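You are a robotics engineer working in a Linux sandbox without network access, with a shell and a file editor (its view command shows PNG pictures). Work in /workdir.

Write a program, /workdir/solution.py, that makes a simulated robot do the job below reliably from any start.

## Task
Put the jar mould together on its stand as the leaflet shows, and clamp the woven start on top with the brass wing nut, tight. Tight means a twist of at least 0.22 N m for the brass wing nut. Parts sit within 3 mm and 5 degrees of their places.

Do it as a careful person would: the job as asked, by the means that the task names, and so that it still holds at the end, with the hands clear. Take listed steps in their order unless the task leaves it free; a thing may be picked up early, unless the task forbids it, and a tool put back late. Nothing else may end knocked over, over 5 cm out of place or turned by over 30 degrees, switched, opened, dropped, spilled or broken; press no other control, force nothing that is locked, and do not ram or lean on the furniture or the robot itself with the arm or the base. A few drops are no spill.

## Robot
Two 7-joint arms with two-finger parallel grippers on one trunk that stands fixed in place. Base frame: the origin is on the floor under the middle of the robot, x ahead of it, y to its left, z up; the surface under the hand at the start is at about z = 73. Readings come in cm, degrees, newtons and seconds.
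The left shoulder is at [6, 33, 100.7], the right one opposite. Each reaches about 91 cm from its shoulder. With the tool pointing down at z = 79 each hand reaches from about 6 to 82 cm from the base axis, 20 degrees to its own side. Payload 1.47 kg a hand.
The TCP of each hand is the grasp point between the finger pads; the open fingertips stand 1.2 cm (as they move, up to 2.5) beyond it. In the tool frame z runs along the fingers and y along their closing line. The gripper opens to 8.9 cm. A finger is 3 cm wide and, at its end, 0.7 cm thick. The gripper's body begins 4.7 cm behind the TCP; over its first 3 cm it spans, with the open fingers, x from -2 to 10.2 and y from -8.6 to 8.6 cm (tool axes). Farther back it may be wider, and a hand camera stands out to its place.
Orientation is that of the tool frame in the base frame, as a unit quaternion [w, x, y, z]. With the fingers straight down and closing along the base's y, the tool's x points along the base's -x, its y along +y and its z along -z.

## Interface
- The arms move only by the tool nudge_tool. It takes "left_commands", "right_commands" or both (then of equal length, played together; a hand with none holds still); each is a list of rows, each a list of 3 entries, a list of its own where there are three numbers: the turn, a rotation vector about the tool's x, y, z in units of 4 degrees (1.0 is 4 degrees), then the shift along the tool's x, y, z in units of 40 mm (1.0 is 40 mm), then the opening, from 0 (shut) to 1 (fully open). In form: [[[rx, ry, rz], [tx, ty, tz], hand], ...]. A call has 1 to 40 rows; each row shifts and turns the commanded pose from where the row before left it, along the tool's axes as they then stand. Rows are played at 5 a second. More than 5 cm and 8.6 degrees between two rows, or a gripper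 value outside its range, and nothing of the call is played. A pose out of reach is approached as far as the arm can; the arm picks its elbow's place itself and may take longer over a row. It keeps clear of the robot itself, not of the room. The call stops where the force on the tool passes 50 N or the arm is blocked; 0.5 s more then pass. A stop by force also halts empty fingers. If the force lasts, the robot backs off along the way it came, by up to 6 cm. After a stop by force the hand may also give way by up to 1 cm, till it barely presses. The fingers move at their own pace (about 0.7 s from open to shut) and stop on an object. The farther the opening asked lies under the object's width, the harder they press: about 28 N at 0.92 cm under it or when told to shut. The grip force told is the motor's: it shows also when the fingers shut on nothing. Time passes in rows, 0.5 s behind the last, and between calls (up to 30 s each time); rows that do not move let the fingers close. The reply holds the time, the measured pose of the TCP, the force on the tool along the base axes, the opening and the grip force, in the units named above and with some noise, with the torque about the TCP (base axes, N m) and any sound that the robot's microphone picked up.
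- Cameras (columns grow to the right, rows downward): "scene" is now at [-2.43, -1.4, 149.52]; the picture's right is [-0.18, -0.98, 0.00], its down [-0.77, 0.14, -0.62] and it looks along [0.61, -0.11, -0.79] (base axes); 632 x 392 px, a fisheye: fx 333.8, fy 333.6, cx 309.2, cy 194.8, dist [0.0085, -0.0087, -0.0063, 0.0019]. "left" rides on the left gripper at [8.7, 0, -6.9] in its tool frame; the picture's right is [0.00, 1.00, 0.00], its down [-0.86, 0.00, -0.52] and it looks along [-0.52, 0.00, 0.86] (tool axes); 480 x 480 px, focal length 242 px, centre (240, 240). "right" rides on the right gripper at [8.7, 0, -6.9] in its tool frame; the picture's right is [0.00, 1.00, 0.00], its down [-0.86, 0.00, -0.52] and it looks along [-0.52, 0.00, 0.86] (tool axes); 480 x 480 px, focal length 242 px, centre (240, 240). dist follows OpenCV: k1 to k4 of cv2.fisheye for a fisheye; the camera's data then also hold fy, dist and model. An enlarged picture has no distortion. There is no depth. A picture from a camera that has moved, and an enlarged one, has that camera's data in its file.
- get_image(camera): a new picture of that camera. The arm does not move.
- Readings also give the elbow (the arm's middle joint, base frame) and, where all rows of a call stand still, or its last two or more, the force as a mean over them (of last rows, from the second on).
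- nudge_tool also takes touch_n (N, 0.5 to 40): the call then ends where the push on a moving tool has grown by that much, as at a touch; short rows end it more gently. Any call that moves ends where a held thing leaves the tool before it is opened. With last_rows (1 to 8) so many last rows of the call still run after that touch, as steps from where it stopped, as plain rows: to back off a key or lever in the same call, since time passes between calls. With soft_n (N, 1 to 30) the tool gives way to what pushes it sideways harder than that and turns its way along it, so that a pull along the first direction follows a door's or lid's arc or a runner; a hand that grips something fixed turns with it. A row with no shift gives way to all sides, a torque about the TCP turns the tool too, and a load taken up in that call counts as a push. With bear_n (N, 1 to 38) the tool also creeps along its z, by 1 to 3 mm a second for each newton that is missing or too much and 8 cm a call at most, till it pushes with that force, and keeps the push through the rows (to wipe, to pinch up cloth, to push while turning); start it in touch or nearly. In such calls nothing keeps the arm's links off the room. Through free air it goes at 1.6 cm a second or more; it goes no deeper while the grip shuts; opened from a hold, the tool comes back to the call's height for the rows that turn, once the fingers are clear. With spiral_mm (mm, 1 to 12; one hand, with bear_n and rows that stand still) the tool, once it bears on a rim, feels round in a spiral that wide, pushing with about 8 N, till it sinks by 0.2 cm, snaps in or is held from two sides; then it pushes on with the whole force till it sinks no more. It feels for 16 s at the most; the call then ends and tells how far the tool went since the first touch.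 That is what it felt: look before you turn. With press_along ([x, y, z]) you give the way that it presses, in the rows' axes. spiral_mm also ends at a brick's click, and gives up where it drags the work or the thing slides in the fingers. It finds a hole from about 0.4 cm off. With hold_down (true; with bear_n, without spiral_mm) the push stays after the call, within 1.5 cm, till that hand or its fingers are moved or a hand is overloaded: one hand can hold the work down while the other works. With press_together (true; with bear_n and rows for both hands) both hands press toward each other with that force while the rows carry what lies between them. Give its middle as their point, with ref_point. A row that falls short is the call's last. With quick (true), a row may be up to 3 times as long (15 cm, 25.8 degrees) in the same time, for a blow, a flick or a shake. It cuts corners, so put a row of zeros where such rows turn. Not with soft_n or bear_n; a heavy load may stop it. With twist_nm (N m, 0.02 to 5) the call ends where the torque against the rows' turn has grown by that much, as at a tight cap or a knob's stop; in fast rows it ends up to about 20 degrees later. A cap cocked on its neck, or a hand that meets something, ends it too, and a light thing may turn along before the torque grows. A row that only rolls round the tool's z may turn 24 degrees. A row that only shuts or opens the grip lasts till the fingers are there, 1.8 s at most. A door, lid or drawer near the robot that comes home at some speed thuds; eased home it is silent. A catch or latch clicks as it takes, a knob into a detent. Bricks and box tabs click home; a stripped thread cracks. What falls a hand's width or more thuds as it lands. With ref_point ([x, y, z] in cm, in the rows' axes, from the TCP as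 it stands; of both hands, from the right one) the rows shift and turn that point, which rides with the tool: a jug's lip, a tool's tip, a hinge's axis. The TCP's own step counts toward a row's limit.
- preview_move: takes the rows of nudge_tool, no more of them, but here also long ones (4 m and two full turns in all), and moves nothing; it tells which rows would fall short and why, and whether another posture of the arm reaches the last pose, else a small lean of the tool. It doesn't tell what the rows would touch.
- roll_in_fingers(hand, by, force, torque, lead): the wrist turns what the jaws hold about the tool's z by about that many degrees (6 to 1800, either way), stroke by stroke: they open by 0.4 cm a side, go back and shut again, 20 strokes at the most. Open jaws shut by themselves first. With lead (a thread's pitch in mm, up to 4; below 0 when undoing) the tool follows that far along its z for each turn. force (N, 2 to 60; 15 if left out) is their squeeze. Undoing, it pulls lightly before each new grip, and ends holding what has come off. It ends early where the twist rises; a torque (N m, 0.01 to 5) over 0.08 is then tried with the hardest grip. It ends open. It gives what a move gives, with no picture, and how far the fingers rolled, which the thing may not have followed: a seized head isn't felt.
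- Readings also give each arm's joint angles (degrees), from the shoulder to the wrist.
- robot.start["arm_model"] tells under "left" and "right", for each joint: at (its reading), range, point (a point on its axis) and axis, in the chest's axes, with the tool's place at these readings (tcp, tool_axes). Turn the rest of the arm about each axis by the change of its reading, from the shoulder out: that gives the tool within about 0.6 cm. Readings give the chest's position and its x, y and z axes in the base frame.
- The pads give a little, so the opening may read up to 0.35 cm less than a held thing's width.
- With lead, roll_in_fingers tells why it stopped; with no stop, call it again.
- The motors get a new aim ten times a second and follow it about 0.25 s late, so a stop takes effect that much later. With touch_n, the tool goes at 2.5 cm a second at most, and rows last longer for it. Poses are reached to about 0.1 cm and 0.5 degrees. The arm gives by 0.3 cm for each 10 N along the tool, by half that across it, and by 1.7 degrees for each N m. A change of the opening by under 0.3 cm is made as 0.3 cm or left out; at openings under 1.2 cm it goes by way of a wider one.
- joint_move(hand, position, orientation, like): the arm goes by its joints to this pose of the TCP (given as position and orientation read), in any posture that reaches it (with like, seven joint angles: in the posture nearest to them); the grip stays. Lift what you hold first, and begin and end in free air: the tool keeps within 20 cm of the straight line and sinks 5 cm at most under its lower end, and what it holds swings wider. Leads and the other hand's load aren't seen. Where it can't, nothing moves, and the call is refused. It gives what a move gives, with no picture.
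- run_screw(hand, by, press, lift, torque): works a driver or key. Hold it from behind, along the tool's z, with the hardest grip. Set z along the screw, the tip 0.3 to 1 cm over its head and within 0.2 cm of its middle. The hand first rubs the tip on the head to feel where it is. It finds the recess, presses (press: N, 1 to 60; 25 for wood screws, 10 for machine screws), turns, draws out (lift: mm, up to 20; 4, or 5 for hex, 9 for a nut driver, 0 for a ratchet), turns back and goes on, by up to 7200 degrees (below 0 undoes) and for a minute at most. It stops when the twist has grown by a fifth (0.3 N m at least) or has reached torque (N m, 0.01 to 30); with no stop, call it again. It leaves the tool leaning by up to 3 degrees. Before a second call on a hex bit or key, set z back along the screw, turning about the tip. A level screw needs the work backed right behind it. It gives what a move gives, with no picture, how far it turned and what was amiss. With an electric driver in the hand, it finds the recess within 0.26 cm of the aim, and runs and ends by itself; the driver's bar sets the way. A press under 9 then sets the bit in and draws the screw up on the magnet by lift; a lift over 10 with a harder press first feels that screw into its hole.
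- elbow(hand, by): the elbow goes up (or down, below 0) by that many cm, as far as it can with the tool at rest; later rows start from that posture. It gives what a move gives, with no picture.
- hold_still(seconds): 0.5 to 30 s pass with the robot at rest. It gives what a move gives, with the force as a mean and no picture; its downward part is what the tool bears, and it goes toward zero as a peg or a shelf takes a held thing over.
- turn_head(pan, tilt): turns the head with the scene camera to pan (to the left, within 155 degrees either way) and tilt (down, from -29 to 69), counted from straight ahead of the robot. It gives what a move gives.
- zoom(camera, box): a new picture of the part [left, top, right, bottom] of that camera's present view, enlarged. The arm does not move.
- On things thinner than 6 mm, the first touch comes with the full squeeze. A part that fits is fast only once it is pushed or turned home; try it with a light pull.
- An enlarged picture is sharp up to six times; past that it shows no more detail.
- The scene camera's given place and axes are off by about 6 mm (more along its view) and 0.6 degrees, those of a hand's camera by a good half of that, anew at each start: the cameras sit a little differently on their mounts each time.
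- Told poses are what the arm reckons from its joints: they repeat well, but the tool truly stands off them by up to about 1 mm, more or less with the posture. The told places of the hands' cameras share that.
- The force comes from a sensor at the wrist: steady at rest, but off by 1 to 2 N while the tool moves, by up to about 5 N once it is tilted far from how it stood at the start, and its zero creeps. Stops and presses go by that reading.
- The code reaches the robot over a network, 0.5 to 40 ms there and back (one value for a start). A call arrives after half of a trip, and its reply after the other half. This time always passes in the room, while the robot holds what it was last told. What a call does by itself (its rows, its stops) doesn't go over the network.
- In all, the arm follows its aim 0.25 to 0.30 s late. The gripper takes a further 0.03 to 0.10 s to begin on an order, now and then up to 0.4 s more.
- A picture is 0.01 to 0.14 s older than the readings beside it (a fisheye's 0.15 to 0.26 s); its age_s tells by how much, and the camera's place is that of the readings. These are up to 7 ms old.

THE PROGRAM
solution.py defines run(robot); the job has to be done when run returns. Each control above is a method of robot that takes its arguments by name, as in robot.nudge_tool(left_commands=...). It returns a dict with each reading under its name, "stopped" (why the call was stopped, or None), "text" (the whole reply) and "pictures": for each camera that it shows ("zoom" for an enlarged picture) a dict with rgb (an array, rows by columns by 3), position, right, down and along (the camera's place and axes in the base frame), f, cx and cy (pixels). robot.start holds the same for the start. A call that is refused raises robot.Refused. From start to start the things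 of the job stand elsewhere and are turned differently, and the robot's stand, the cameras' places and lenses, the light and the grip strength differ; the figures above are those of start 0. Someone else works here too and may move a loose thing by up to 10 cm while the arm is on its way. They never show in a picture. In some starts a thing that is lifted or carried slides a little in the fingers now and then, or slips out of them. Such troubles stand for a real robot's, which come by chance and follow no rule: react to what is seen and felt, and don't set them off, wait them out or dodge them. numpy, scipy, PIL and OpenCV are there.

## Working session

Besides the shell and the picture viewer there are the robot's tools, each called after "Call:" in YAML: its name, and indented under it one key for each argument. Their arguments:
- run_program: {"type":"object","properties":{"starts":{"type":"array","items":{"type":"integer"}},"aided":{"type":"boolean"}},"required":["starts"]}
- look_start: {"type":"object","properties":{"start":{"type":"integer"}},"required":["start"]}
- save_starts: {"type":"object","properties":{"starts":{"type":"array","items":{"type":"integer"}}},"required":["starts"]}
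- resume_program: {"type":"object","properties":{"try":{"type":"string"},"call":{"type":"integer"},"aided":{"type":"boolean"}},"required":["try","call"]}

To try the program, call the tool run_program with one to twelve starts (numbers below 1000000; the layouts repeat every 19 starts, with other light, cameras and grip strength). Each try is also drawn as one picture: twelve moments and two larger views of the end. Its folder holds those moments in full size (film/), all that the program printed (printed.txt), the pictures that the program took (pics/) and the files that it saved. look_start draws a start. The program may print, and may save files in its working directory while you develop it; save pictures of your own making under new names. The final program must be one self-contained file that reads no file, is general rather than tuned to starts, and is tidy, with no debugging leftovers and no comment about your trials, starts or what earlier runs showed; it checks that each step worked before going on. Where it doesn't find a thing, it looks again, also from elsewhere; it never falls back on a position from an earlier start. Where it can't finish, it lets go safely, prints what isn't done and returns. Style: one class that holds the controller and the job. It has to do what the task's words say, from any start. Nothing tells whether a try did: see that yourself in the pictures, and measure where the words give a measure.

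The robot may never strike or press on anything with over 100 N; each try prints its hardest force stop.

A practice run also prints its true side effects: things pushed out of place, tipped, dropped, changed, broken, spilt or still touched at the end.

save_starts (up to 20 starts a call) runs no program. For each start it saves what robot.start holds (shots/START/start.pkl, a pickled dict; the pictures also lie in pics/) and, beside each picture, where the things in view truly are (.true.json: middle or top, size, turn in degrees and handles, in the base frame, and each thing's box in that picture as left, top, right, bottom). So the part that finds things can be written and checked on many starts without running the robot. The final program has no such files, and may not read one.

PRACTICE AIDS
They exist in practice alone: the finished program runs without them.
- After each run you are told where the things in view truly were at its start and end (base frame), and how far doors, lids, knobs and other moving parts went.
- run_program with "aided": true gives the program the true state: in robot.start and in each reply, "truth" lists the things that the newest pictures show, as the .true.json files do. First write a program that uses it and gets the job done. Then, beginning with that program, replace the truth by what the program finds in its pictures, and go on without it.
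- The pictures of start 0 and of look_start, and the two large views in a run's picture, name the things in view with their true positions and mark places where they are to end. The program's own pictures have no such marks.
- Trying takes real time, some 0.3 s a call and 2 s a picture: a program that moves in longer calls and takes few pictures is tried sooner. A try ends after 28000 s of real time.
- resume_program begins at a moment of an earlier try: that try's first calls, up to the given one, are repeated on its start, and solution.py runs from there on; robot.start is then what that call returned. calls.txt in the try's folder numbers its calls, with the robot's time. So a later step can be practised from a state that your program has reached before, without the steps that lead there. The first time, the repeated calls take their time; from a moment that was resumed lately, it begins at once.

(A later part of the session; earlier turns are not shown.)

```bash
cd /workdir && ls && wc -l src/*.py && md5sum final_candidate.py solution.py && cat build.sh && cat t33.py
```

```text
Q1.pkl
Q2.pkl
Q3.pkl
Q4.pkl
__pycache__
base.py
build.sh
cal0.npy
cal0.py
data.py
e1.py
e10.py
e11.py
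e12.py
e13.py
e14.py
e15.py
e16.py
e17.py
e18.py
e19.py
e2.py
e20.py
e21.py
e22.py
e23.py
e24.py
e3.py
e4.py
e5.py
e6.py
e7.py
e8.py
e9.py
final_candidate.py
geo.py
lg.sh
lg2.sh
lg3.sh
lib.py
mk.sh
mont.py
off.py
pics
rect.py
runs
sf1.py
sf2.py
sf3.py
sf4.py
sf5.py
sf6.py
shapefit.py
shots
solution.py
src
src_029
src_030
src_033
src_037
src_042
src_043
src_048
src_050
start0
sub.py
t1.py
t10.py
t11.py
t12.py
t13.py
t14.py
t15.py
t16.py
t17.py
t18.py
t19.py
t2.py
t20.py
t21.py
t22.py
t23.py
t24.py
t25.py
t26.py
t27.py
t28.py
t29.py
t3.py
t30.py
t31.py
t32.py
t33.py
t4.py
t5.py
t6.py
t7.py
t8.py
t9.py
v
   286 src/a_models.py
   378 src/b_vision.py
   321 src/c_arm.py
  1002 src/d_job.py
   144 src/z_debug.py
  2131 total
7acc16b11b45e025ac3a8a56163705f9  final_candidate.py
eab5aedeabff90ddd09147dbc874b2de  solution.py
#!/bin/bash
cd /workdir
if [ "$1" = final ]; then cat src/[a-y]_*.py > solution.py; else cat src/[a-z]_*.py > solution.py; fi
python3 -m py_compile solution.py && wc -l solution.py
from t18 import *
r0='runs/052_start201'; n=sorted(int(re.findall(r'(\d+)\.pkl',x)[0]) for x in glob.glob(r0+'/state*.pkl'))[0]
restore(r0,n); P=pics('runs/051_start201')
B.things=B.others(*B.all_of(WIDE,DISC))+[Record(kind=WIDE,pose=s.pose) for s in B.seats[:3]]
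B.add(DISC,pose((67,-18.3,73)))
part=max(B.all_of(NARROW),key=lambda p:p.pose[1,3]); part.pose=moved(resting_poses(NARROW,[-X],360)[0] if 0 else part.pose,(0,0,0))
def view(k):
    return max((load(P[k],None,B.errors[h],h) for h in HANDS),key=lambda v:sum(quality(t,v,B.things) for t in B.all_of(RACK,BOARD,STAND,PEG)))
V=[view(k) for k in (237,240)]
part.pose=moved(part.pose,np.array([65.3,-24.7,74.8])-centre_of(part))
print(B.explain(part,V),B.ground(part),f(part.pose[:3,3]),part.pose[:3,:3].T.round(2).tolist(),f(centre_of(part)))
pickle.dump(part.pose,open('/tmp/pp.pkl','wb'))
ims=[cv2.resize(draw(view(k),B.all_of(NARROW,BOARD,PEG,RACK),2),(700,700),interpolation=cv2.INTER_AREA) for k in (237,240)]
cv2.imwrite('v/m.png',np.hstack(ims))
for m in B.moves(part,B.seats[3])[:14]:
    T=m.start@m.grip.tool; print(m.hand,m.grip.group,'%.1f'%m.cost,'tcp',f(T[:3,3]),'z',T[:3,2].round(2),'gap %.1f'%m.grip.gap,'REST' if m.manner is PLAIN else 'seat')
```

```bash
cd /workdir && cat src/a_models.py src/b_vision.py
```

```text
"""Puts the jar mould together on its stand and clamps the woven start with the wing nut.

Every thing has a small 3-D model. It is found by matching the model's edges in pictures,
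carried along a route that is checked against a height map, set down by touch and looked at
afterwards. Units are cm, degrees and newtons. A pose is a 4 x 4 matrix in the base frame.
"""
from contextlib import suppress
from types import SimpleNamespace as Record

import cv2
import numpy as np
from numpy.lib.stride_tricks import sliding_window_view
from numpy.linalg import inv, norm
from scipy.spatial import ConvexHull
from scipy.spatial.transform import Rotation

X, Y, Z = np.eye(3)
HANDS = ('left', 'right')
FULL_GAP = 8.9


# ---------------------------------------------------------------- poses

def pose(at=(0, 0, 0), turn=(0, 0, 0)):
    """The pose with this place and this rotation vector."""
    T = np.eye(4)
    T[:3, :3] = Rotation.from_rotvec(np.radians(turn)).as_matrix()
    T[:3, 3] = at
    return T


def frame(x, y, z, at):
    """The pose, or the stack of poses, with these axes and this place."""
    top = np.stack(np.broadcast_arrays(x, y, z, at), -1)
    return np.concatenate([top, np.broadcast_to(np.eye(4)[3], top.shape[:-2] + (1, 4))], -2)


def apply(T, points):
    points = np.asarray(points, float)
    if points.ndim == 1:
        return T[..., :3, :3] @ points + T[..., :3, 3]
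    return points @ np.swapaxes(T[..., :3, :3], -1, -2) + T[..., None, :3, 3]


def moved(T, shift):
    """The pose shifted along the base axes."""
    T = T.copy()
    T[..., :3, 3] += shift
    return T


def turned(T, turn, about):
    """The pose turned about a point, by a rotation vector in base axes."""
    return pose(about, turn) @ moved(T, -np.asarray(about))


def turn_between(A, B):
    return np.degrees(Rotation.from_matrix(B[:3, :3] @ A[:3, :3].T).as_rotvec())


def unit(v):
    return v / (norm(v, axis=-1, keepdims=True) + 1e-12)


def dot(a, b):
    return (a * b).sum(-1)


def angle_between(a, b):
    return np.degrees(np.arccos(np.clip(dot(unit(a), unit(b)), -1, 1)))


def heading(angle):
    return np.array([np.cos(np.radians(angle)), np.sin(np.radians(angle)), 0])


def with_up(up):
    """The smallest turn that makes this direction of a thing point upward."""
    return pose(turn=unit(np.cross(up, Z)) * angle_between(np.asarray(up, float), Z))


# ---------------------------------------------------------------- shapes

def solid(corners):
    """A convex solid: its planes, its triangles and the creases between them."""
    corners = np.asarray(corners, float)
    hull = ConvexHull(corners)
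    normals = hull.equations[:, :3]
    ends, one, other = map(np.array, zip(*[
        (np.delete(hull.simplices[i], k), normals[i], normals[j])
        for i, around in enumerate(hull.neighbors) for k, j in enumerate(around)
        if i < j and normals[i] @ normals[j] < 1 - 1e-7]))
    distinct = np.unique(hull.equations.round(4), axis=0, return_index=True)[1]
    return Record(corners=corners, planes=hull.equations[distinct], ends=corners[ends],
                  triangles=corners[hull.simplices], one=one, other=other)


def box(xs, ys, zs):
    return solid([(x, y, z) for x in xs for y in ys for z in zs])


def ring(radius, z, angles=np.arange(0, 360, 10)):
    return np.array([radius * heading(a) + z * Z for a in angles])


def lathe(*profile):
    return solid(np.vstack([ring(radius, z) for radius, z in profile]))


def loop(points):
    return np.stack([points, np.roll(points, -1, 0)], 1)


def inside(body, points, depth=0.0):
    return (points @ body.planes[:, :3].T + body.planes[:, 3] < -depth).all(-1)


def hides(body, points, eye, shrink):
    """Which points the solid, made a little smaller, hides from the eye."""
    height = points @ body.planes[:, :3].T + body.planes[:, 3] + shrink
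    slope = (eye - points) @ body.planes[:, :3].T + 1e-9
    crossing = -height / slope
    enters = np.where(slope < 0, crossing, 0).max(1).clip(0)
    return enters < np.where(slope > 0, crossing, 1).min(1).clip(None, 1)


def surface(bodies, spacing):
    """Points spread evenly over the solids."""
    triangles = np.vstack([body.triangles for body in bodies])
    areas = norm(np.cross(*np.swapaxes(triangles[:, 1:] - triangles[:, :1], 0, 1)), axis=1) / 2
    chance = np.random.default_rng(0)
    chosen = chance.choice(len(areas), int(8 * areas.sum() / spacing ** 2), p=areas / areas.sum())
    points = (triangles[chosen] * chance.dirichlet((1, 1, 1), len(chosen))[..., None]).sum(1)
    points = np.vstack([body.corners for body in bodies] + [points])
    return points[np.unique(np.round(points / spacing), axis=0, return_index=True)[1]]


def model(name, colour, solids, lines=(), blocks=(), **facts):
    """A kind of thing. Solids and lines have edges to be seen; blocks only take up room.

    Guards thicken what is so thin that it could pass between the points that stand for the hand.
    """
    ends, one, other = [np.zeros((0, 2, 3))], [np.zeros((0, 3))], [np.zeros((0, 3))]
    for body in solids:
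        open_crease = np.ones(len(body.ends), bool)
        for neighbour in solids:
            if neighbour is not body:
                for side in (body.one - body.other, body.other - body.one):
                    open_crease &= ~inside(neighbour, body.ends.mean(1) + 0.03 * unit(side))
        ends.append(body.ends[open_crease])
        one.append(body.one[open_crease])
        other.append(body.other[open_crease])
    bodies = [*solids, *blocks]
    corners = np.vstack([body.corners for body in bodies])
    centre = (corners.min(0) + corners.max(0)) / 2
    radius = norm(corners - centre, axis=1).max()
    return Record(name=name, colour=colour, bodies=bodies, centre=centre, radius=radius,
                  ends=np.vstack(ends), one=np.vstack(one), other=np.vstack(other),
                  lines=np.vstack([ends[0], *lines]), corners=corners,
                  cloud=surface(bodies, radius / 7), skin=surface(solids or blocks, radius / 7),
                  **{'rests': [Z], 'lying': (), 'symmetry': 1, 'fill': 0.4, 'clarity': 1.0,
                     'weight': 0.1, 'spiral': np.inf, 'guards': (), **facts})


def pinch(closing, width, points, play=0.5, squeeze=0.92, cost=0.0, all_needed=False):
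    """A way to hold a part: the jaws close along an axis on these points, or on many of them."""
    return Record(closing=closing, width=width, points=np.array(points), squeeze=squeeze, cost=cost,
                  gap=min(width + 2 * play, FULL_GAP), all_needed=all_needed)


def patch(one, other, count=7):
    """Points that fill the box between two corners."""
    shares = np.array(np.meshgrid(*[np.linspace(0, 1, count)] * 3)).reshape(3, -1).T
    return np.unique(one + shares * np.subtract(other, one), axis=0)


def stave(name, colour, half, **facts):
    """A sector of the jar. Its origin is where the tenon meets the foot; x points outward."""
    sin, cos = heading(half)[[1, 0]]

    def wedge(profile):
        corners = []
        for radius, z in profile:
            span = half - np.degrees(0.05 / radius)
            corners += [*ring(radius, z, np.linspace(-span, span, 11))]
            corners += [(2.45, side * (2.45 * sin - 0.05) / cos, z) for side in (-1, 1)]
        return solid(np.array(corners) - 3.8 * X)

    def across(radius, low, high, cost):
        x = radius * cos - 3.8
        return pinch(Y, 2 * (radius * sin - 0.05 * cos), patch((x, 0, low), (x, 0, high)), cost=cost)

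    belly = zip((5.15, 5.68, 6.035, 6.22, 6.21, 6.0, 5.615, 5.1, 4.5), np.arange(9) * 1.25)
    return model(
        name, colour,
        [wedge(belly), wedge([(3.8, 10), (3.8, 11.55), (3.64, 11.8)]),
         box((-.48, .48), (-.48, .48), (-1.3, 0))],
        rests=[Z, X, -X, heading(160), heading(200), heading(90 - half), heading(half - 90)],
        lying=[X],
        pinches=[pinch(X, 1.36, patch((-.68, -.6, 10.1), (-.68, .6, 11.7)), play=0.4),
                 across(3.8, 10.1, 11.7, cost=0.8),
                 pinch(X, 3.77, patch((.54, -.4, 3.6), (.54, .4, 5.2)), cost=1.0),
                 across(6.22, 3.6, 5.2, cost=0.8)], **facts)


def nut_wing(side):
    outline = ((.8, .3), (1.68, .55), (2.45, 1.62), (2.17, 2.31), (1.33, 2.1), (.8, 1.13))
    return solid([(side * x, y, z) for x, z in outline for y in (-.19, .19)])


# Colours are ranges of log(red / green) and log(green / blue), counted from those of the table.
WOOD = (0.3, 0.5), (0.08, 0.35)
REDWOOD = (0.5, 1.0), (0, 0.28)
BRASS = (0.15, 0.8), (0.47, 3)
PAPER = (0.15, 0.35), (-0.25, -0.05)
SOCKET_RADIUS = 3.8
STAND_HEIGHT = 3.45

STAND = model(
    'stand', REDWOOD,
    [lathe((5.94, -3), (5.94, 0)), lathe((.375, 0), (.375, 13), (.27, 13.3))],
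    lines=[loop(apply(pose(turn=a * Z), ring(.74, .01, (45, 135, 225, 315)) + SOCKET_RADIUS * X))
           for a in range(30, 360, 60)],
    blocks=[lathe((7.7, -STAND_HEIGHT), (7.7, -3))], guards=[lathe((1.1, 0), (1.1, 13.3))],
    symmetry=6, foot=STAND_HEIGHT)
RACK = model('rack', WOOD, [box((-3.2, 3.2), (-13.5, 13.5), (-1.7, 0)),
                            box((-3.5, 3.5), (-14.7, 14.7), (-2, -1.7))], symmetry=2, foot=2.0)
BOARD = model('board', WOOD, [box((-2.5, 2.5), (-7.5, 7.5), (0, .75))], symmetry=2, foot=0.0)
PEG = model('peg', WOOD, [lathe((1, -1.45), (1, -.05)), lathe((.4, -.05), (.4, 1))])
LEAFLET = model('leaflet', PAPER, [solid([
    (x, y, z) for x, z in ((-9.6, 0), (-9.6, .4), (5.5, 26.45), (9.6, 0)) for y in (-21, 21)])], foot=0.0)

# For a part, foot is the height of its origin over the table where it is laid out, and way lists
# the offsets (outward, upward) from its place by which it comes in. The fingers need room for it
# down to the height slack. Below the height caught it is guided, and slides home when let go. If it
# stops above the height spiral, it is rubbed round until it sinks onto the rod.
WIDE = stave('wide stave', WOOD, 39, weight=1.2, foot=2.0, way=[(0, 2.9)], slack=0.4, caught=0.9)
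NARROW = stave('narrow stave', REDWOOD, 21, weight=0.65, foot=2.0, way=[(4.6, 2.9), (0.1, 2.0)],
               slack=0.9, caught=1.1)
CORE = model(
    'core', WOOD,
    [lathe((1.9, 0), (2.35, 1.5), (2.35, 9.65)), lathe((1.2, 9.65), (1.2, 11.85))],
    lines=[loop(ring(.46, 11.86))], rests=[Z, X], lying=[X], symmetry=24,
    pinches=[pinch(Y, 2.35, patch((0, 0, 9.9), (0, 0, 11.8)), play=0.6),
             pinch(Y, 4.7, patch((0, 0, 4.5), (0, 0, 7)), play=0.7, cost=1.0)],
    weight=1.2, foot=0.0, way=[(0, 14.9)], slack=2.6, caught=6.0)
HOOP = model(
    'hoop', BRASS, [],
    lines=[loop(ring(radius, z)) for radius in (3.86, 4.15) for z in (0, 1.6)],
    blocks=[solid(np.vstack([ring(radius, z, (a, a + 10, a + 20))
                             for radius in (3.9, 4.15) for z in (0, 1.6)]))
            for a in range(0, 360, 20)],
    rests=[Z, X], symmetry=24,
    pinches=[pinch(Y, 8.27, patch((0, 0, .2), (0, 0, 1.5)), squeeze=0.6),
             pinch(Y, 0.55, patch((-.3, 3.87, .2), (.3, 3.87, 1.5)), play=0.6, cost=2.0)],
    foot=0.0, way=[(0, 5.0)], slack=0.7, caught=1.1)
DISC = model(
    'woven start', None, [lathe((2.62, 0), (2.79, .1), (2.82, .2), (2.79, .3), (2.62, .4))],
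    symmetry=24, fill=0.85, clarity=0.78,
    pinches=[pinch(Y, 5.65, patch((0, 0, 0), (0, 0, .3)), squeeze=0.35)],
    foot=2.2, way=[(0, 6.6)], slack=0.7, caught=1.1, spiral=1.05)
NUT = model(
    'wing nut', BRASS, [lathe((.94, 0), (.94, 1.14)), nut_wing(1), nut_wing(-1)],
    lines=[loop(ring(.42, z)) for z in (-.01, 1.15)],
    rests=[Z, Y, heading(72), heading(108), unit(Y - 0.5 * Z), unit(0.3 * Y - Z)],
    symmetry=2,
    pinches=[pinch(Y, 0.4, patch((-1.3, 0, 1.4), (1.3, 0, 2.0)), play=0.7),
             pinch(X, 4.9, [(-2.45, 0, 1.62), (2.45, 0, 1.62)], squeeze=0.4, cost=0.5, all_needed=True),
             pinch(Z, 2.15, [(-1.1, 0, 1.07), (1.1, 0, 1.07)], play=0.7, cost=0.5, all_needed=True)],
    foot=0.75, way=[(0, 3.0)], slack=0.0, caught=0.22, spiral=-0.3)


def centre_of(thing):
    return apply(thing.pose, thing.kind.centre)


def resting_poses(kind, ups, step):
    """Every distinct way for a kind to rest at the origin with one of these directions up."""
    poses = []
    for up in ups:
        T = with_up(up)
        T[2, 3] = -apply(T, kind.corners[kind.corners[:, 2] >= 0])[:, 2].min()
        span = 360 / kind.symmetry if abs(up[2]) > 0.999 else 360
        poses += [pose(turn=a * Z) @ T for a in np.arange(0, span - step / 2 if span > 20 else 1, step)]
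    return poses


# ---------------------------------------------------------------- pictures

# Brightness and two differences of colour; the colours count more, so that shadows count less.
CHANNELS = np.array([[.33, .33, .33], [1, -1, 0], [0, .7, -.7]], np.float32)


def table_tint(tint):
    """The colour of the green table in a picture, where grey things may look a little green too."""
    green = tint[(tint[..., 0] < -0.08) & (tint[..., 1] > -0.05)]
    if len(green) < 0.01 * tint[..., 0].size:
        return np.array([-0.25, 0.12])
    strength = green[:, 1] - green[:, 0]
    return np.median(green[strength > 0.6 * np.percentile(strength, 90)], axis=0)


def make_view(picture, camera, mount, error, fingers):
    """A picture made ready for matching. error is the camera's correction in its mount's axes."""
    rgb = picture['rgb'].astype(np.float32)
    logs = np.log(cv2.GaussianBlur(rgb, (0, 0), 1.5) + 6)
    tint = logs[..., :2] - logs[..., 1:]
    return Record(image=cv2.GaussianBlur(np.sqrt(rgb) @ CHANNELS.T, (0, 0), 0.8),
                  tint=tint - table_tint(tint), told=camera_pose(picture), f=picture['f'],
                  size=np.array(rgb.shape[1::-1]), middle=np.array([picture['cx'], picture['cy']]),
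                  camera=camera, mount=mount, error=error, nudge=np.zeros(6), fingers=fingers, likeness={})


def camera_pose(picture):
    return frame(*(np.array(picture[key], float) for key in ('right', 'down', 'along', 'position')))


def eye_of(view):
    error = view.error + view.nudge
    return view.mount @ pose(error[:3], error[3:]) @ inv(view.mount) @ view.told


def project(view, points):
    local = apply(inv(eye_of(view)), points)
    return view.middle + view.f * local[..., :2] / np.maximum(local[..., 2:], 0.5)


def ray_point(view, pixels, z):
    """Where the rays through pixels are at the height z."""
    eye = eye_of(view)
    rays = (pixels - view.middle) / view.f @ eye[:3, :2].T + eye[:3, 2]
    return eye[:3, 3] + rays * (z - eye[2, 3]) / np.minimum(rays[..., 2:], -0.05)


def pixels_per_cm(view, point):
    return view.f / max(apply(inv(eye_of(view)), point)[2], 1)


def in_picture(view, pixels):
    return ((pixels > 3) & (pixels < view.size - 4)).all(-1)


def most_central(views, point):
    return min(views, key=lambda view: norm(project(view, point) / view.size - 0.5))


def sample(image, pixels):
    return cv2.remap(image, pixels.astype(np.float32), None, cv2.INTER_LINEAR,
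                     borderMode=cv2.BORDER_REPLICATE)


def likeness(kind, view, point):
< truncated lines 353-388 >
...ing itself does not hide, all in its own frame."""
    return ~np.any([hides(body, points, eye, 0.02) for body in kind.bodies], axis=0)


def outline(thing, view, others, count):
    """About so many points on the edges that a thing shows in a view."""
    kind, eye = thing.kind, eye_of(view)[:3, 3]
    local = apply(inv(thing.pose), eye)
    sight = local - kind.ends[:, 0]
    one, other = dot(kind.one, sight) > 0, dot(kind.other, sight) > 0
    rims, creases = kind.ends[one != other], kind.ends[one & other & (dot(kind.one, kind.other) < .8)]
    ends = np.vstack([creases, rims, kind.lines])
    along = ends[:, 1] - ends[:, 0]
    total = np.cumsum(norm(along, axis=1))
    marks = (np.arange(count) + 0.5) * total[-1] / count
    which = np.searchsorted(total, marks)
    points = ends[which, 1] - unit(along[which]) * (total[which] - marks)[:, None]
    shown = facing(kind, points, local)
    points, which = apply(thing.pose, points[shown]), which[shown]
    planes = unit(np.cross(along[which] @ thing.pose[:3, :3].T, points - eye))
    pixels, beside = project(view, np.array([points, points + 0.01 * planes]))
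    ahead = unit(project(view, points + 0.01 * along[which] @ thing.pose[:3, :3].T) - pixels)
    normals = ahead[:, ::-1] * (1, -1)
    seen = in_picture(view, pixels) & in_sight(thing, points, eye, others + view.fingers)
    planes *= 0.01 / (dot(beside - pixels, normals)[:, None] + 1e-9)
    return Record(points=points[seen], pixels=pixels[seen], normals=normals[seen], planes=planes[seen],
                  weights=np.where(which[seen] < len(creases), 0.4, 1.0),
                  share=seen.sum() / max(len(seen), 1))


def skin_pixels(thing, view, others):
    """Pixels on the surface that a thing shows in a view."""
    kind, eye = thing.kind, eye_of(view)[:3, 3]
    points = kind.skin[::len(kind.skin) // 120 + 1]
    points = apply(thing.pose, points[facing(kind, points, apply(inv(thing.pose), eye))])
    pixels = project(view, points)
    return pixels[in_picture(view, pixels) & in_sight(thing, points, eye, others + view.fingers)]


def edge_offsets(view, edges, reach):
    """How many pixels across each edge point the picture has an edge, and where it has one."""
    steps = np.arange(-reach - 1.5, reach + 1.6, 0.5)
    across = edges.pixels[:, None] + steps[:, None] * edges.normals[:, None]
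    tangents = edges.normals[:, None, ::-1] * (1, -1)
    profiles = sum(sample(view.image, across + side * tangents) for side in (-1.5, 0, 1.5)) / 3
    slopes = norm(profiles[:, 2:] - profiles[:, :-2], axis=2)
    before, here, after, steps = slopes[:, :-2], slopes[:, 1:-1], slopes[:, 2:], steps[2:-2]
    peaks = (here >= before) & (here > after) & (here > 0.14)
    best = (peaks * np.minimum(here, 0.8) * np.exp(-(steps / reach) ** 2)).argmax(1)
    chosen = np.arange(len(best)), best
    bend = (before - 2 * here + after)[chosen] - 1e-9
    return steps[best] + 0.25 * (before - after)[chosen] / bend, peaks[chosen]


def quality(thing, view, others, trust=0.0, share=0.4):
    """How well a view bears out a thing's pose and, as far as that is not trusted, its colour; 0 to 1.

    A view that shows less than this share of the thing's edges counts for less.
    """
    edges, skin = outline(thing, view, others, 240), skin_pixels(thing, view, others)
    if len(edges.pixels) < 12:
        return 0.0
    near = max(1.2, thing.kind.radius * pixels_per_cm(view, centre_of(thing)) / 70)
    offsets, found = edge_offsets(view, edges, 2 * near)
    support = np.average(found & (abs(offsets) < near), weights=edges.weights)
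    colour = sample(likeness(thing.kind, view, centre_of(thing)), skin[None]).mean() if len(skin) > 3 else 1
    return np.prod(np.minimum(1, [support / thing.kind.clarity, trust + colour / thing.kind.fill,
                                  edges.share / share]))


def belief(thing, shift, turn, axes=np.eye(4)):
    """That a thing is where it is thought to be, give or take so much along and about these axes."""
    spread = np.concatenate([np.broadcast_to(shift, 3), np.broadcast_to(turn, 3)])
    both = np.kron(np.eye(2), axes[:3, :3])
    return Record(thing=thing, pose=thing.pose, firmness=both @ np.diag(spread ** -2.0) @ both.T)


def fit(beliefs, views, others, shares=(0.1, 0.05, 0.025, 0.012), wobble=0.001, cameras=()):
    """Moves things onto the edges in the views, looking less far for an edge in each round.

    Each view's own camera may shift and turn by about wobble, and the named cameras' errors are
    worked out as well.
    """
    corrections = [view.nudge for view in views]
    corrections += [next(v.error for v in views if v.camera == camera) for camera in cameras]
    spreads = [wobble] * len(views) + [0.6] * len(cameras)
    count = len(beliefs) + len(corrections)
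    slots = [slice(6 * i, 6 * i + 6) for i in range(count)]
    for share in shares:
        rows, offsets, widths = [np.zeros((0, 6 * count))], [[]], [[]]
        for view in views:
            for slot, thing in zip(slots, (b.thing for b in beliefs)):
                size = thing.kind.radius * pixels_per_cm(view, centre_of(thing))
                edges = outline(thing, view, others, int(np.clip(3 * size, 60, 400)))
                if len(edges.pixels) < 6:
                    continue
                reach = np.clip(share * size, 1.5 + 25 * share, 2 + 160 * share)
                offset, found = edge_offsets(view, edges, reach)
                points, planes = edges.points[found], edges.planes[found]
                planes = planes / dot(planes, planes)[:, None]
                row = np.zeros((len(points), 6 * count))
                row[:, slot] = np.c_[planes, np.radians(np.cross(points - centre_of(thing), planes))]
                axes, lever = view.mount[:3, :3], points - view.mount[:3, 3]
                for other, correction in zip(slots[len(beliefs):], corrections):
                    if correction is view.nudge or correction is view.error:
                        row[:, other] = -np.c_[planes @ axes, np.radians(np.cross(lever, planes)) @ axes]
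                rows.append(row)
                offsets.append(offset[found])
                widths.append(np.full(len(points), reach / 3))
        rows, offsets, widths = map(np.concatenate, (rows, offsets, widths))
        firmness, drift = np.zeros((6 * count, 6 * count)), np.zeros(6 * count)
        for slot, b in zip(slots, beliefs):
            firmness[slot, slot] = b.firmness
            drift[slot] = np.r_[centre_of(b.thing) - apply(b.pose, b.thing.kind.centre),
                                turn_between(b.pose, b.thing.pose)]
        for slot, correction, spread in zip(slots[len(beliefs):], corrections, spreads):
            firmness[slot, slot], drift[slot] = np.eye(6) / spread ** 2, correction
        step = np.zeros(6 * count)
        for _ in range(5):
            weights = 0.25 / (widths ** 2 + (offsets - rows @ step) ** 2)
            step = np.linalg.solve(rows.T @ (rows * weights[:, None]) + firmness,
                                   rows.T @ (weights * offsets) - firmness @ drift)
        for slot, thing in zip(slots, (b.thing for b in beliefs)):
            thing.pose = moved(turned(thing.pose, step[slot][3:], centre_of(thing)), step[slot][:3])
        for slot, correction in zip(slots[len(beliefs):], corrections):
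            correction += step[slot]


def edge_maps(view, middle, half, scale):
    """Around a pixel, at a reduced scale: how clear an edge runs in each of eight directions."""
    steps = np.arange(-half, half + 1) / scale
    pixels = middle + np.stack(np.meshgrid(steps, steps), -1)
    image = sample(cv2.GaussianBlur(view.image, (0, 0), 0.45 / scale), pixels)
    down, right = np.gradient(image, axis=(0, 1))
    total = dot(down, down) + dot(right, right) + 0.18 ** 2
    maps = []
    for cos, sin, _ in map(heading, np.arange(8) * 22.5):
        slope = cos * right + sin * down
        clear = (dot(slope, slope) / total).astype(np.float32) ** 3
        maps.append(cv2.GaussianBlur(cv2.dilate(clear, np.ones((2, 2))), (0, 0), 1.0))
    return np.array(maps) - 0.7 * np.mean(maps, axis=0), pixels


def map_windows(maps, pixels, layers, reach):
    """For points given from the maps' middle, the maps' values at every shift within reach."""
    windows = sliding_window_view(maps, (2 * reach + 1,) * 2, axis=(1, 2))
    u, v = np.clip(np.round(pixels + maps.shape[1] // 2 - reach), 0, windows.shape[1] - 1).astype(int).T
    return windows[layers, v, u]


def directions(normals):
    return np.round(np.degrees(np.arctan2(normals[:, 1], normals[:, 0])) / 22.5).astype(int) % 8


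def match(kind, poses, view, others, within):
    """Slides each pose sideways, within so many cm, to where it suits a view best; best first."""
    centre = np.mean([apply(T, kind.centre) for T in poses], axis=0)
    middle, per_cm = project(view, centre), pixels_per_cm(view, centre)
    scale = min(1.0, 36 / (kind.radius * per_cm))
    reach = int(within * per_cm * scale) + 1
    maps, pixels = edge_maps(view, middle, reach + int(1.5 * kind.radius * per_cm * scale), scale)
    colour = sample(likeness(kind, view, centre), pixels)[None]
    matches = []
    for T in poses:
        thing = Record(kind=kind, pose=T)
        edges, skin = outline(thing, view, others, 110), skin_pixels(thing, view, others)
        if len(edges.pixels) < 10 or len(skin) < 4:
            continue
        scores = map_windows(maps, (edges.pixels - middle) * scale, directions(edges.normals), reach)
        scores = np.tensordot(edges.weights, scores, 1) / (edges.weights.sum() + 8)
        scores += 2 * kind.fill ** 2 * map_windows(colour, (skin - middle) * scale, 0, reach).mean(0)
        shift = (np.array(np.unravel_index(scores.argmax(), scores.shape))[::-1] - reach) / scale
        old = centre_of(thing)
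        new = ray_point(view, project(view, old) + shift, old[2])
        matches.append((scores.max(), moved(T, new - old)))
    return sorted(matches, key=lambda m: -m[0])


def line_up(view, things):
    """Turns a view's camera until the things' edges fall on the picture's, all at once."""
    edges = [outline(thing, view, things, 120) for thing in things]
    pixels, normals = (np.vstack([getattr(e, key) for e in edges]) for key in ('pixels', 'normals'))
    scale, reach = min(1, 240 / view.f), 24
    maps, _ = edge_maps(view, view.size / 2, reach + int(view.size.max() * scale / 2), scale)
    scores = map_windows(maps, (pixels - view.size / 2) * scale, directions(normals), reach).sum(0)
    down, right = (np.array(np.unravel_index(scores.argmax(), scores.shape)) - reach) / scale
    view.nudge[3:] += np.degrees([down / view.f, -right / view.f, 0])


def coloured_spots(kind, view, others, area, count):
    """The pixels over an area around which a view shows most of a kind's colour, unexplained."""
    table = area.corners[:, 2].mean()
    middle = ray_point(view, view.size / 2, table + 2)
    amount = likeness(kind, view, middle).copy()
    for other in [other for other in others if looks_alike(kind, other.kind)] + view.fingers:
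        for body in other.kind.bodies:
            pixels = project(view, apply(other.pose, body.corners)).clip(-3000, 3000)
            hull = cv2.convexHull(pixels.round().astype(np.int32))
            cv2.polylines(cv2.fillConvexPoly(amount, hull, 0), [hull], True, 0, 7)
    amount = cv2.resize(amount, None, fx=.25, fy=.25, interpolation=cv2.INTER_AREA)
    pixels = 4 * np.stack(np.indices(amount.shape)[::-1], -1) + 1.5
    amount *= inside(area, ray_point(view, pixels, table))
    size = kind.radius * pixels_per_cm(view, middle)
    amount, spots = cv2.GaussianBlur(amount, (0, 0), size / 7), []
    for _ in range(count):
        _, most, _, (column, row) = cv2.minMaxLoc(amount)
        if most < 0.03:
            break
        spots.append(pixels[row, column])
        cv2.circle(amount, (column, row), int(size / 4) + 1, 0, -1)
    return spots


def looks_alike(kind, other):
    return (other is LEAFLET or other.colour is kind.colour
            or {kind.colour, other.colour} == {WOOD, REDWOOD})


def bare_table(views, table):
    """A grid of places on the table, and which of them the views show bare."""
    places = np.moveaxis(np.mgrid[10:110, -90:90, table:table + 0.5][..., 0], 0, -1)
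    bare = np.any([shows_table(view, places) for view in views], axis=0).astype(np.uint8)
    _, patches = cv2.connectedComponents(cv2.morphologyEx(bare, cv2.MORPH_OPEN, np.ones((3, 3))))
    return places, patches == np.bincount(patches[bare > 0], minlength=2)[1:].argmax() + 1


def clashes(thing, others):
    """Whether a thing would be in the same place as one of the others."""
    centre, kind = centre_of(thing), thing.kind
    sunk = np.zeros(len(kind.cloud), bool)
    for other in others:
        apart = norm(centre_of(other) - centre)
        if other.kind.colour is kind.colour and apart < (3.5 if other.kind is kind else 1.2):
            return True
        if apart < other.kind.radius + kind.radius:
            points = apply(inv(other.pose) @ thing.pose, kind.cloud)
            sunk |= np.any([inside(body, points, 0.7) for body in other.kind.bodies], axis=0)
    return sunk.mean() > 0.15


def sightings(kind, view, others, places, poses, within, tries=4):
    """Fits of a kind near these places (on what it would rest), each with its quality; best first."""
    matches = []
    for place in places:
        around = [moved(T, place - apply(T, kind.centre) * (1, 1, 0)) for T in poses]
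        matches += match(kind, around, view, others, within)[:tries]
    found = []
    for _, T in sorted(matches, key=lambda m: -m[0])[:3 * tries]:
        thing = Record(kind=kind, pose=T)
        fit([belief(thing, (2, 2, 0.6), (4, 4, 10))], [view], others)
        if not clashes(thing, others):
            found.append((quality(thing, view, others), thing.pose))
    return sorted(found, key=lambda f: -f[0])


def landing(view, pixel, maps, height):
    """Where the ray through a pixel first comes within a height of whatever stands there."""
    ray = np.linspace(ray_point(view, pixel, maps.min() + 22), ray_point(view, pixel, maps.min()), 200)
    return ray[np.argmax(room(maps, 0, ray) < height)]


def in_depth(kind, T, view, other_view, others):
    """Slides a pose along one view's line of sight to where it suits another view."""
    centre = apply(T, kind.centre)
    ray = unit(centre - eye_of(view)[:3, 3])
    for _, slid in match(kind, [T], other_view, others, 5):
        point = apply(slid, kind.centre)
        other_ray = unit(point - eye_of(other_view)[:3, 3])
        across = ray - other_ray * (ray @ other_ray)
        return moved(T, ray * ((point - centre) @ across) / (across @ across + 0.01))
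    return T


def tipped(kind, T):
    """The pose tipped about its middle in many directions, by less and by more."""
    turns = unit(patch((-1, -1, -1), (1, 1, 1), 3))
    return [turned(T, angle * turn, apply(T, kind.centre)) for angle in (11, 24) for turn in turns]
```

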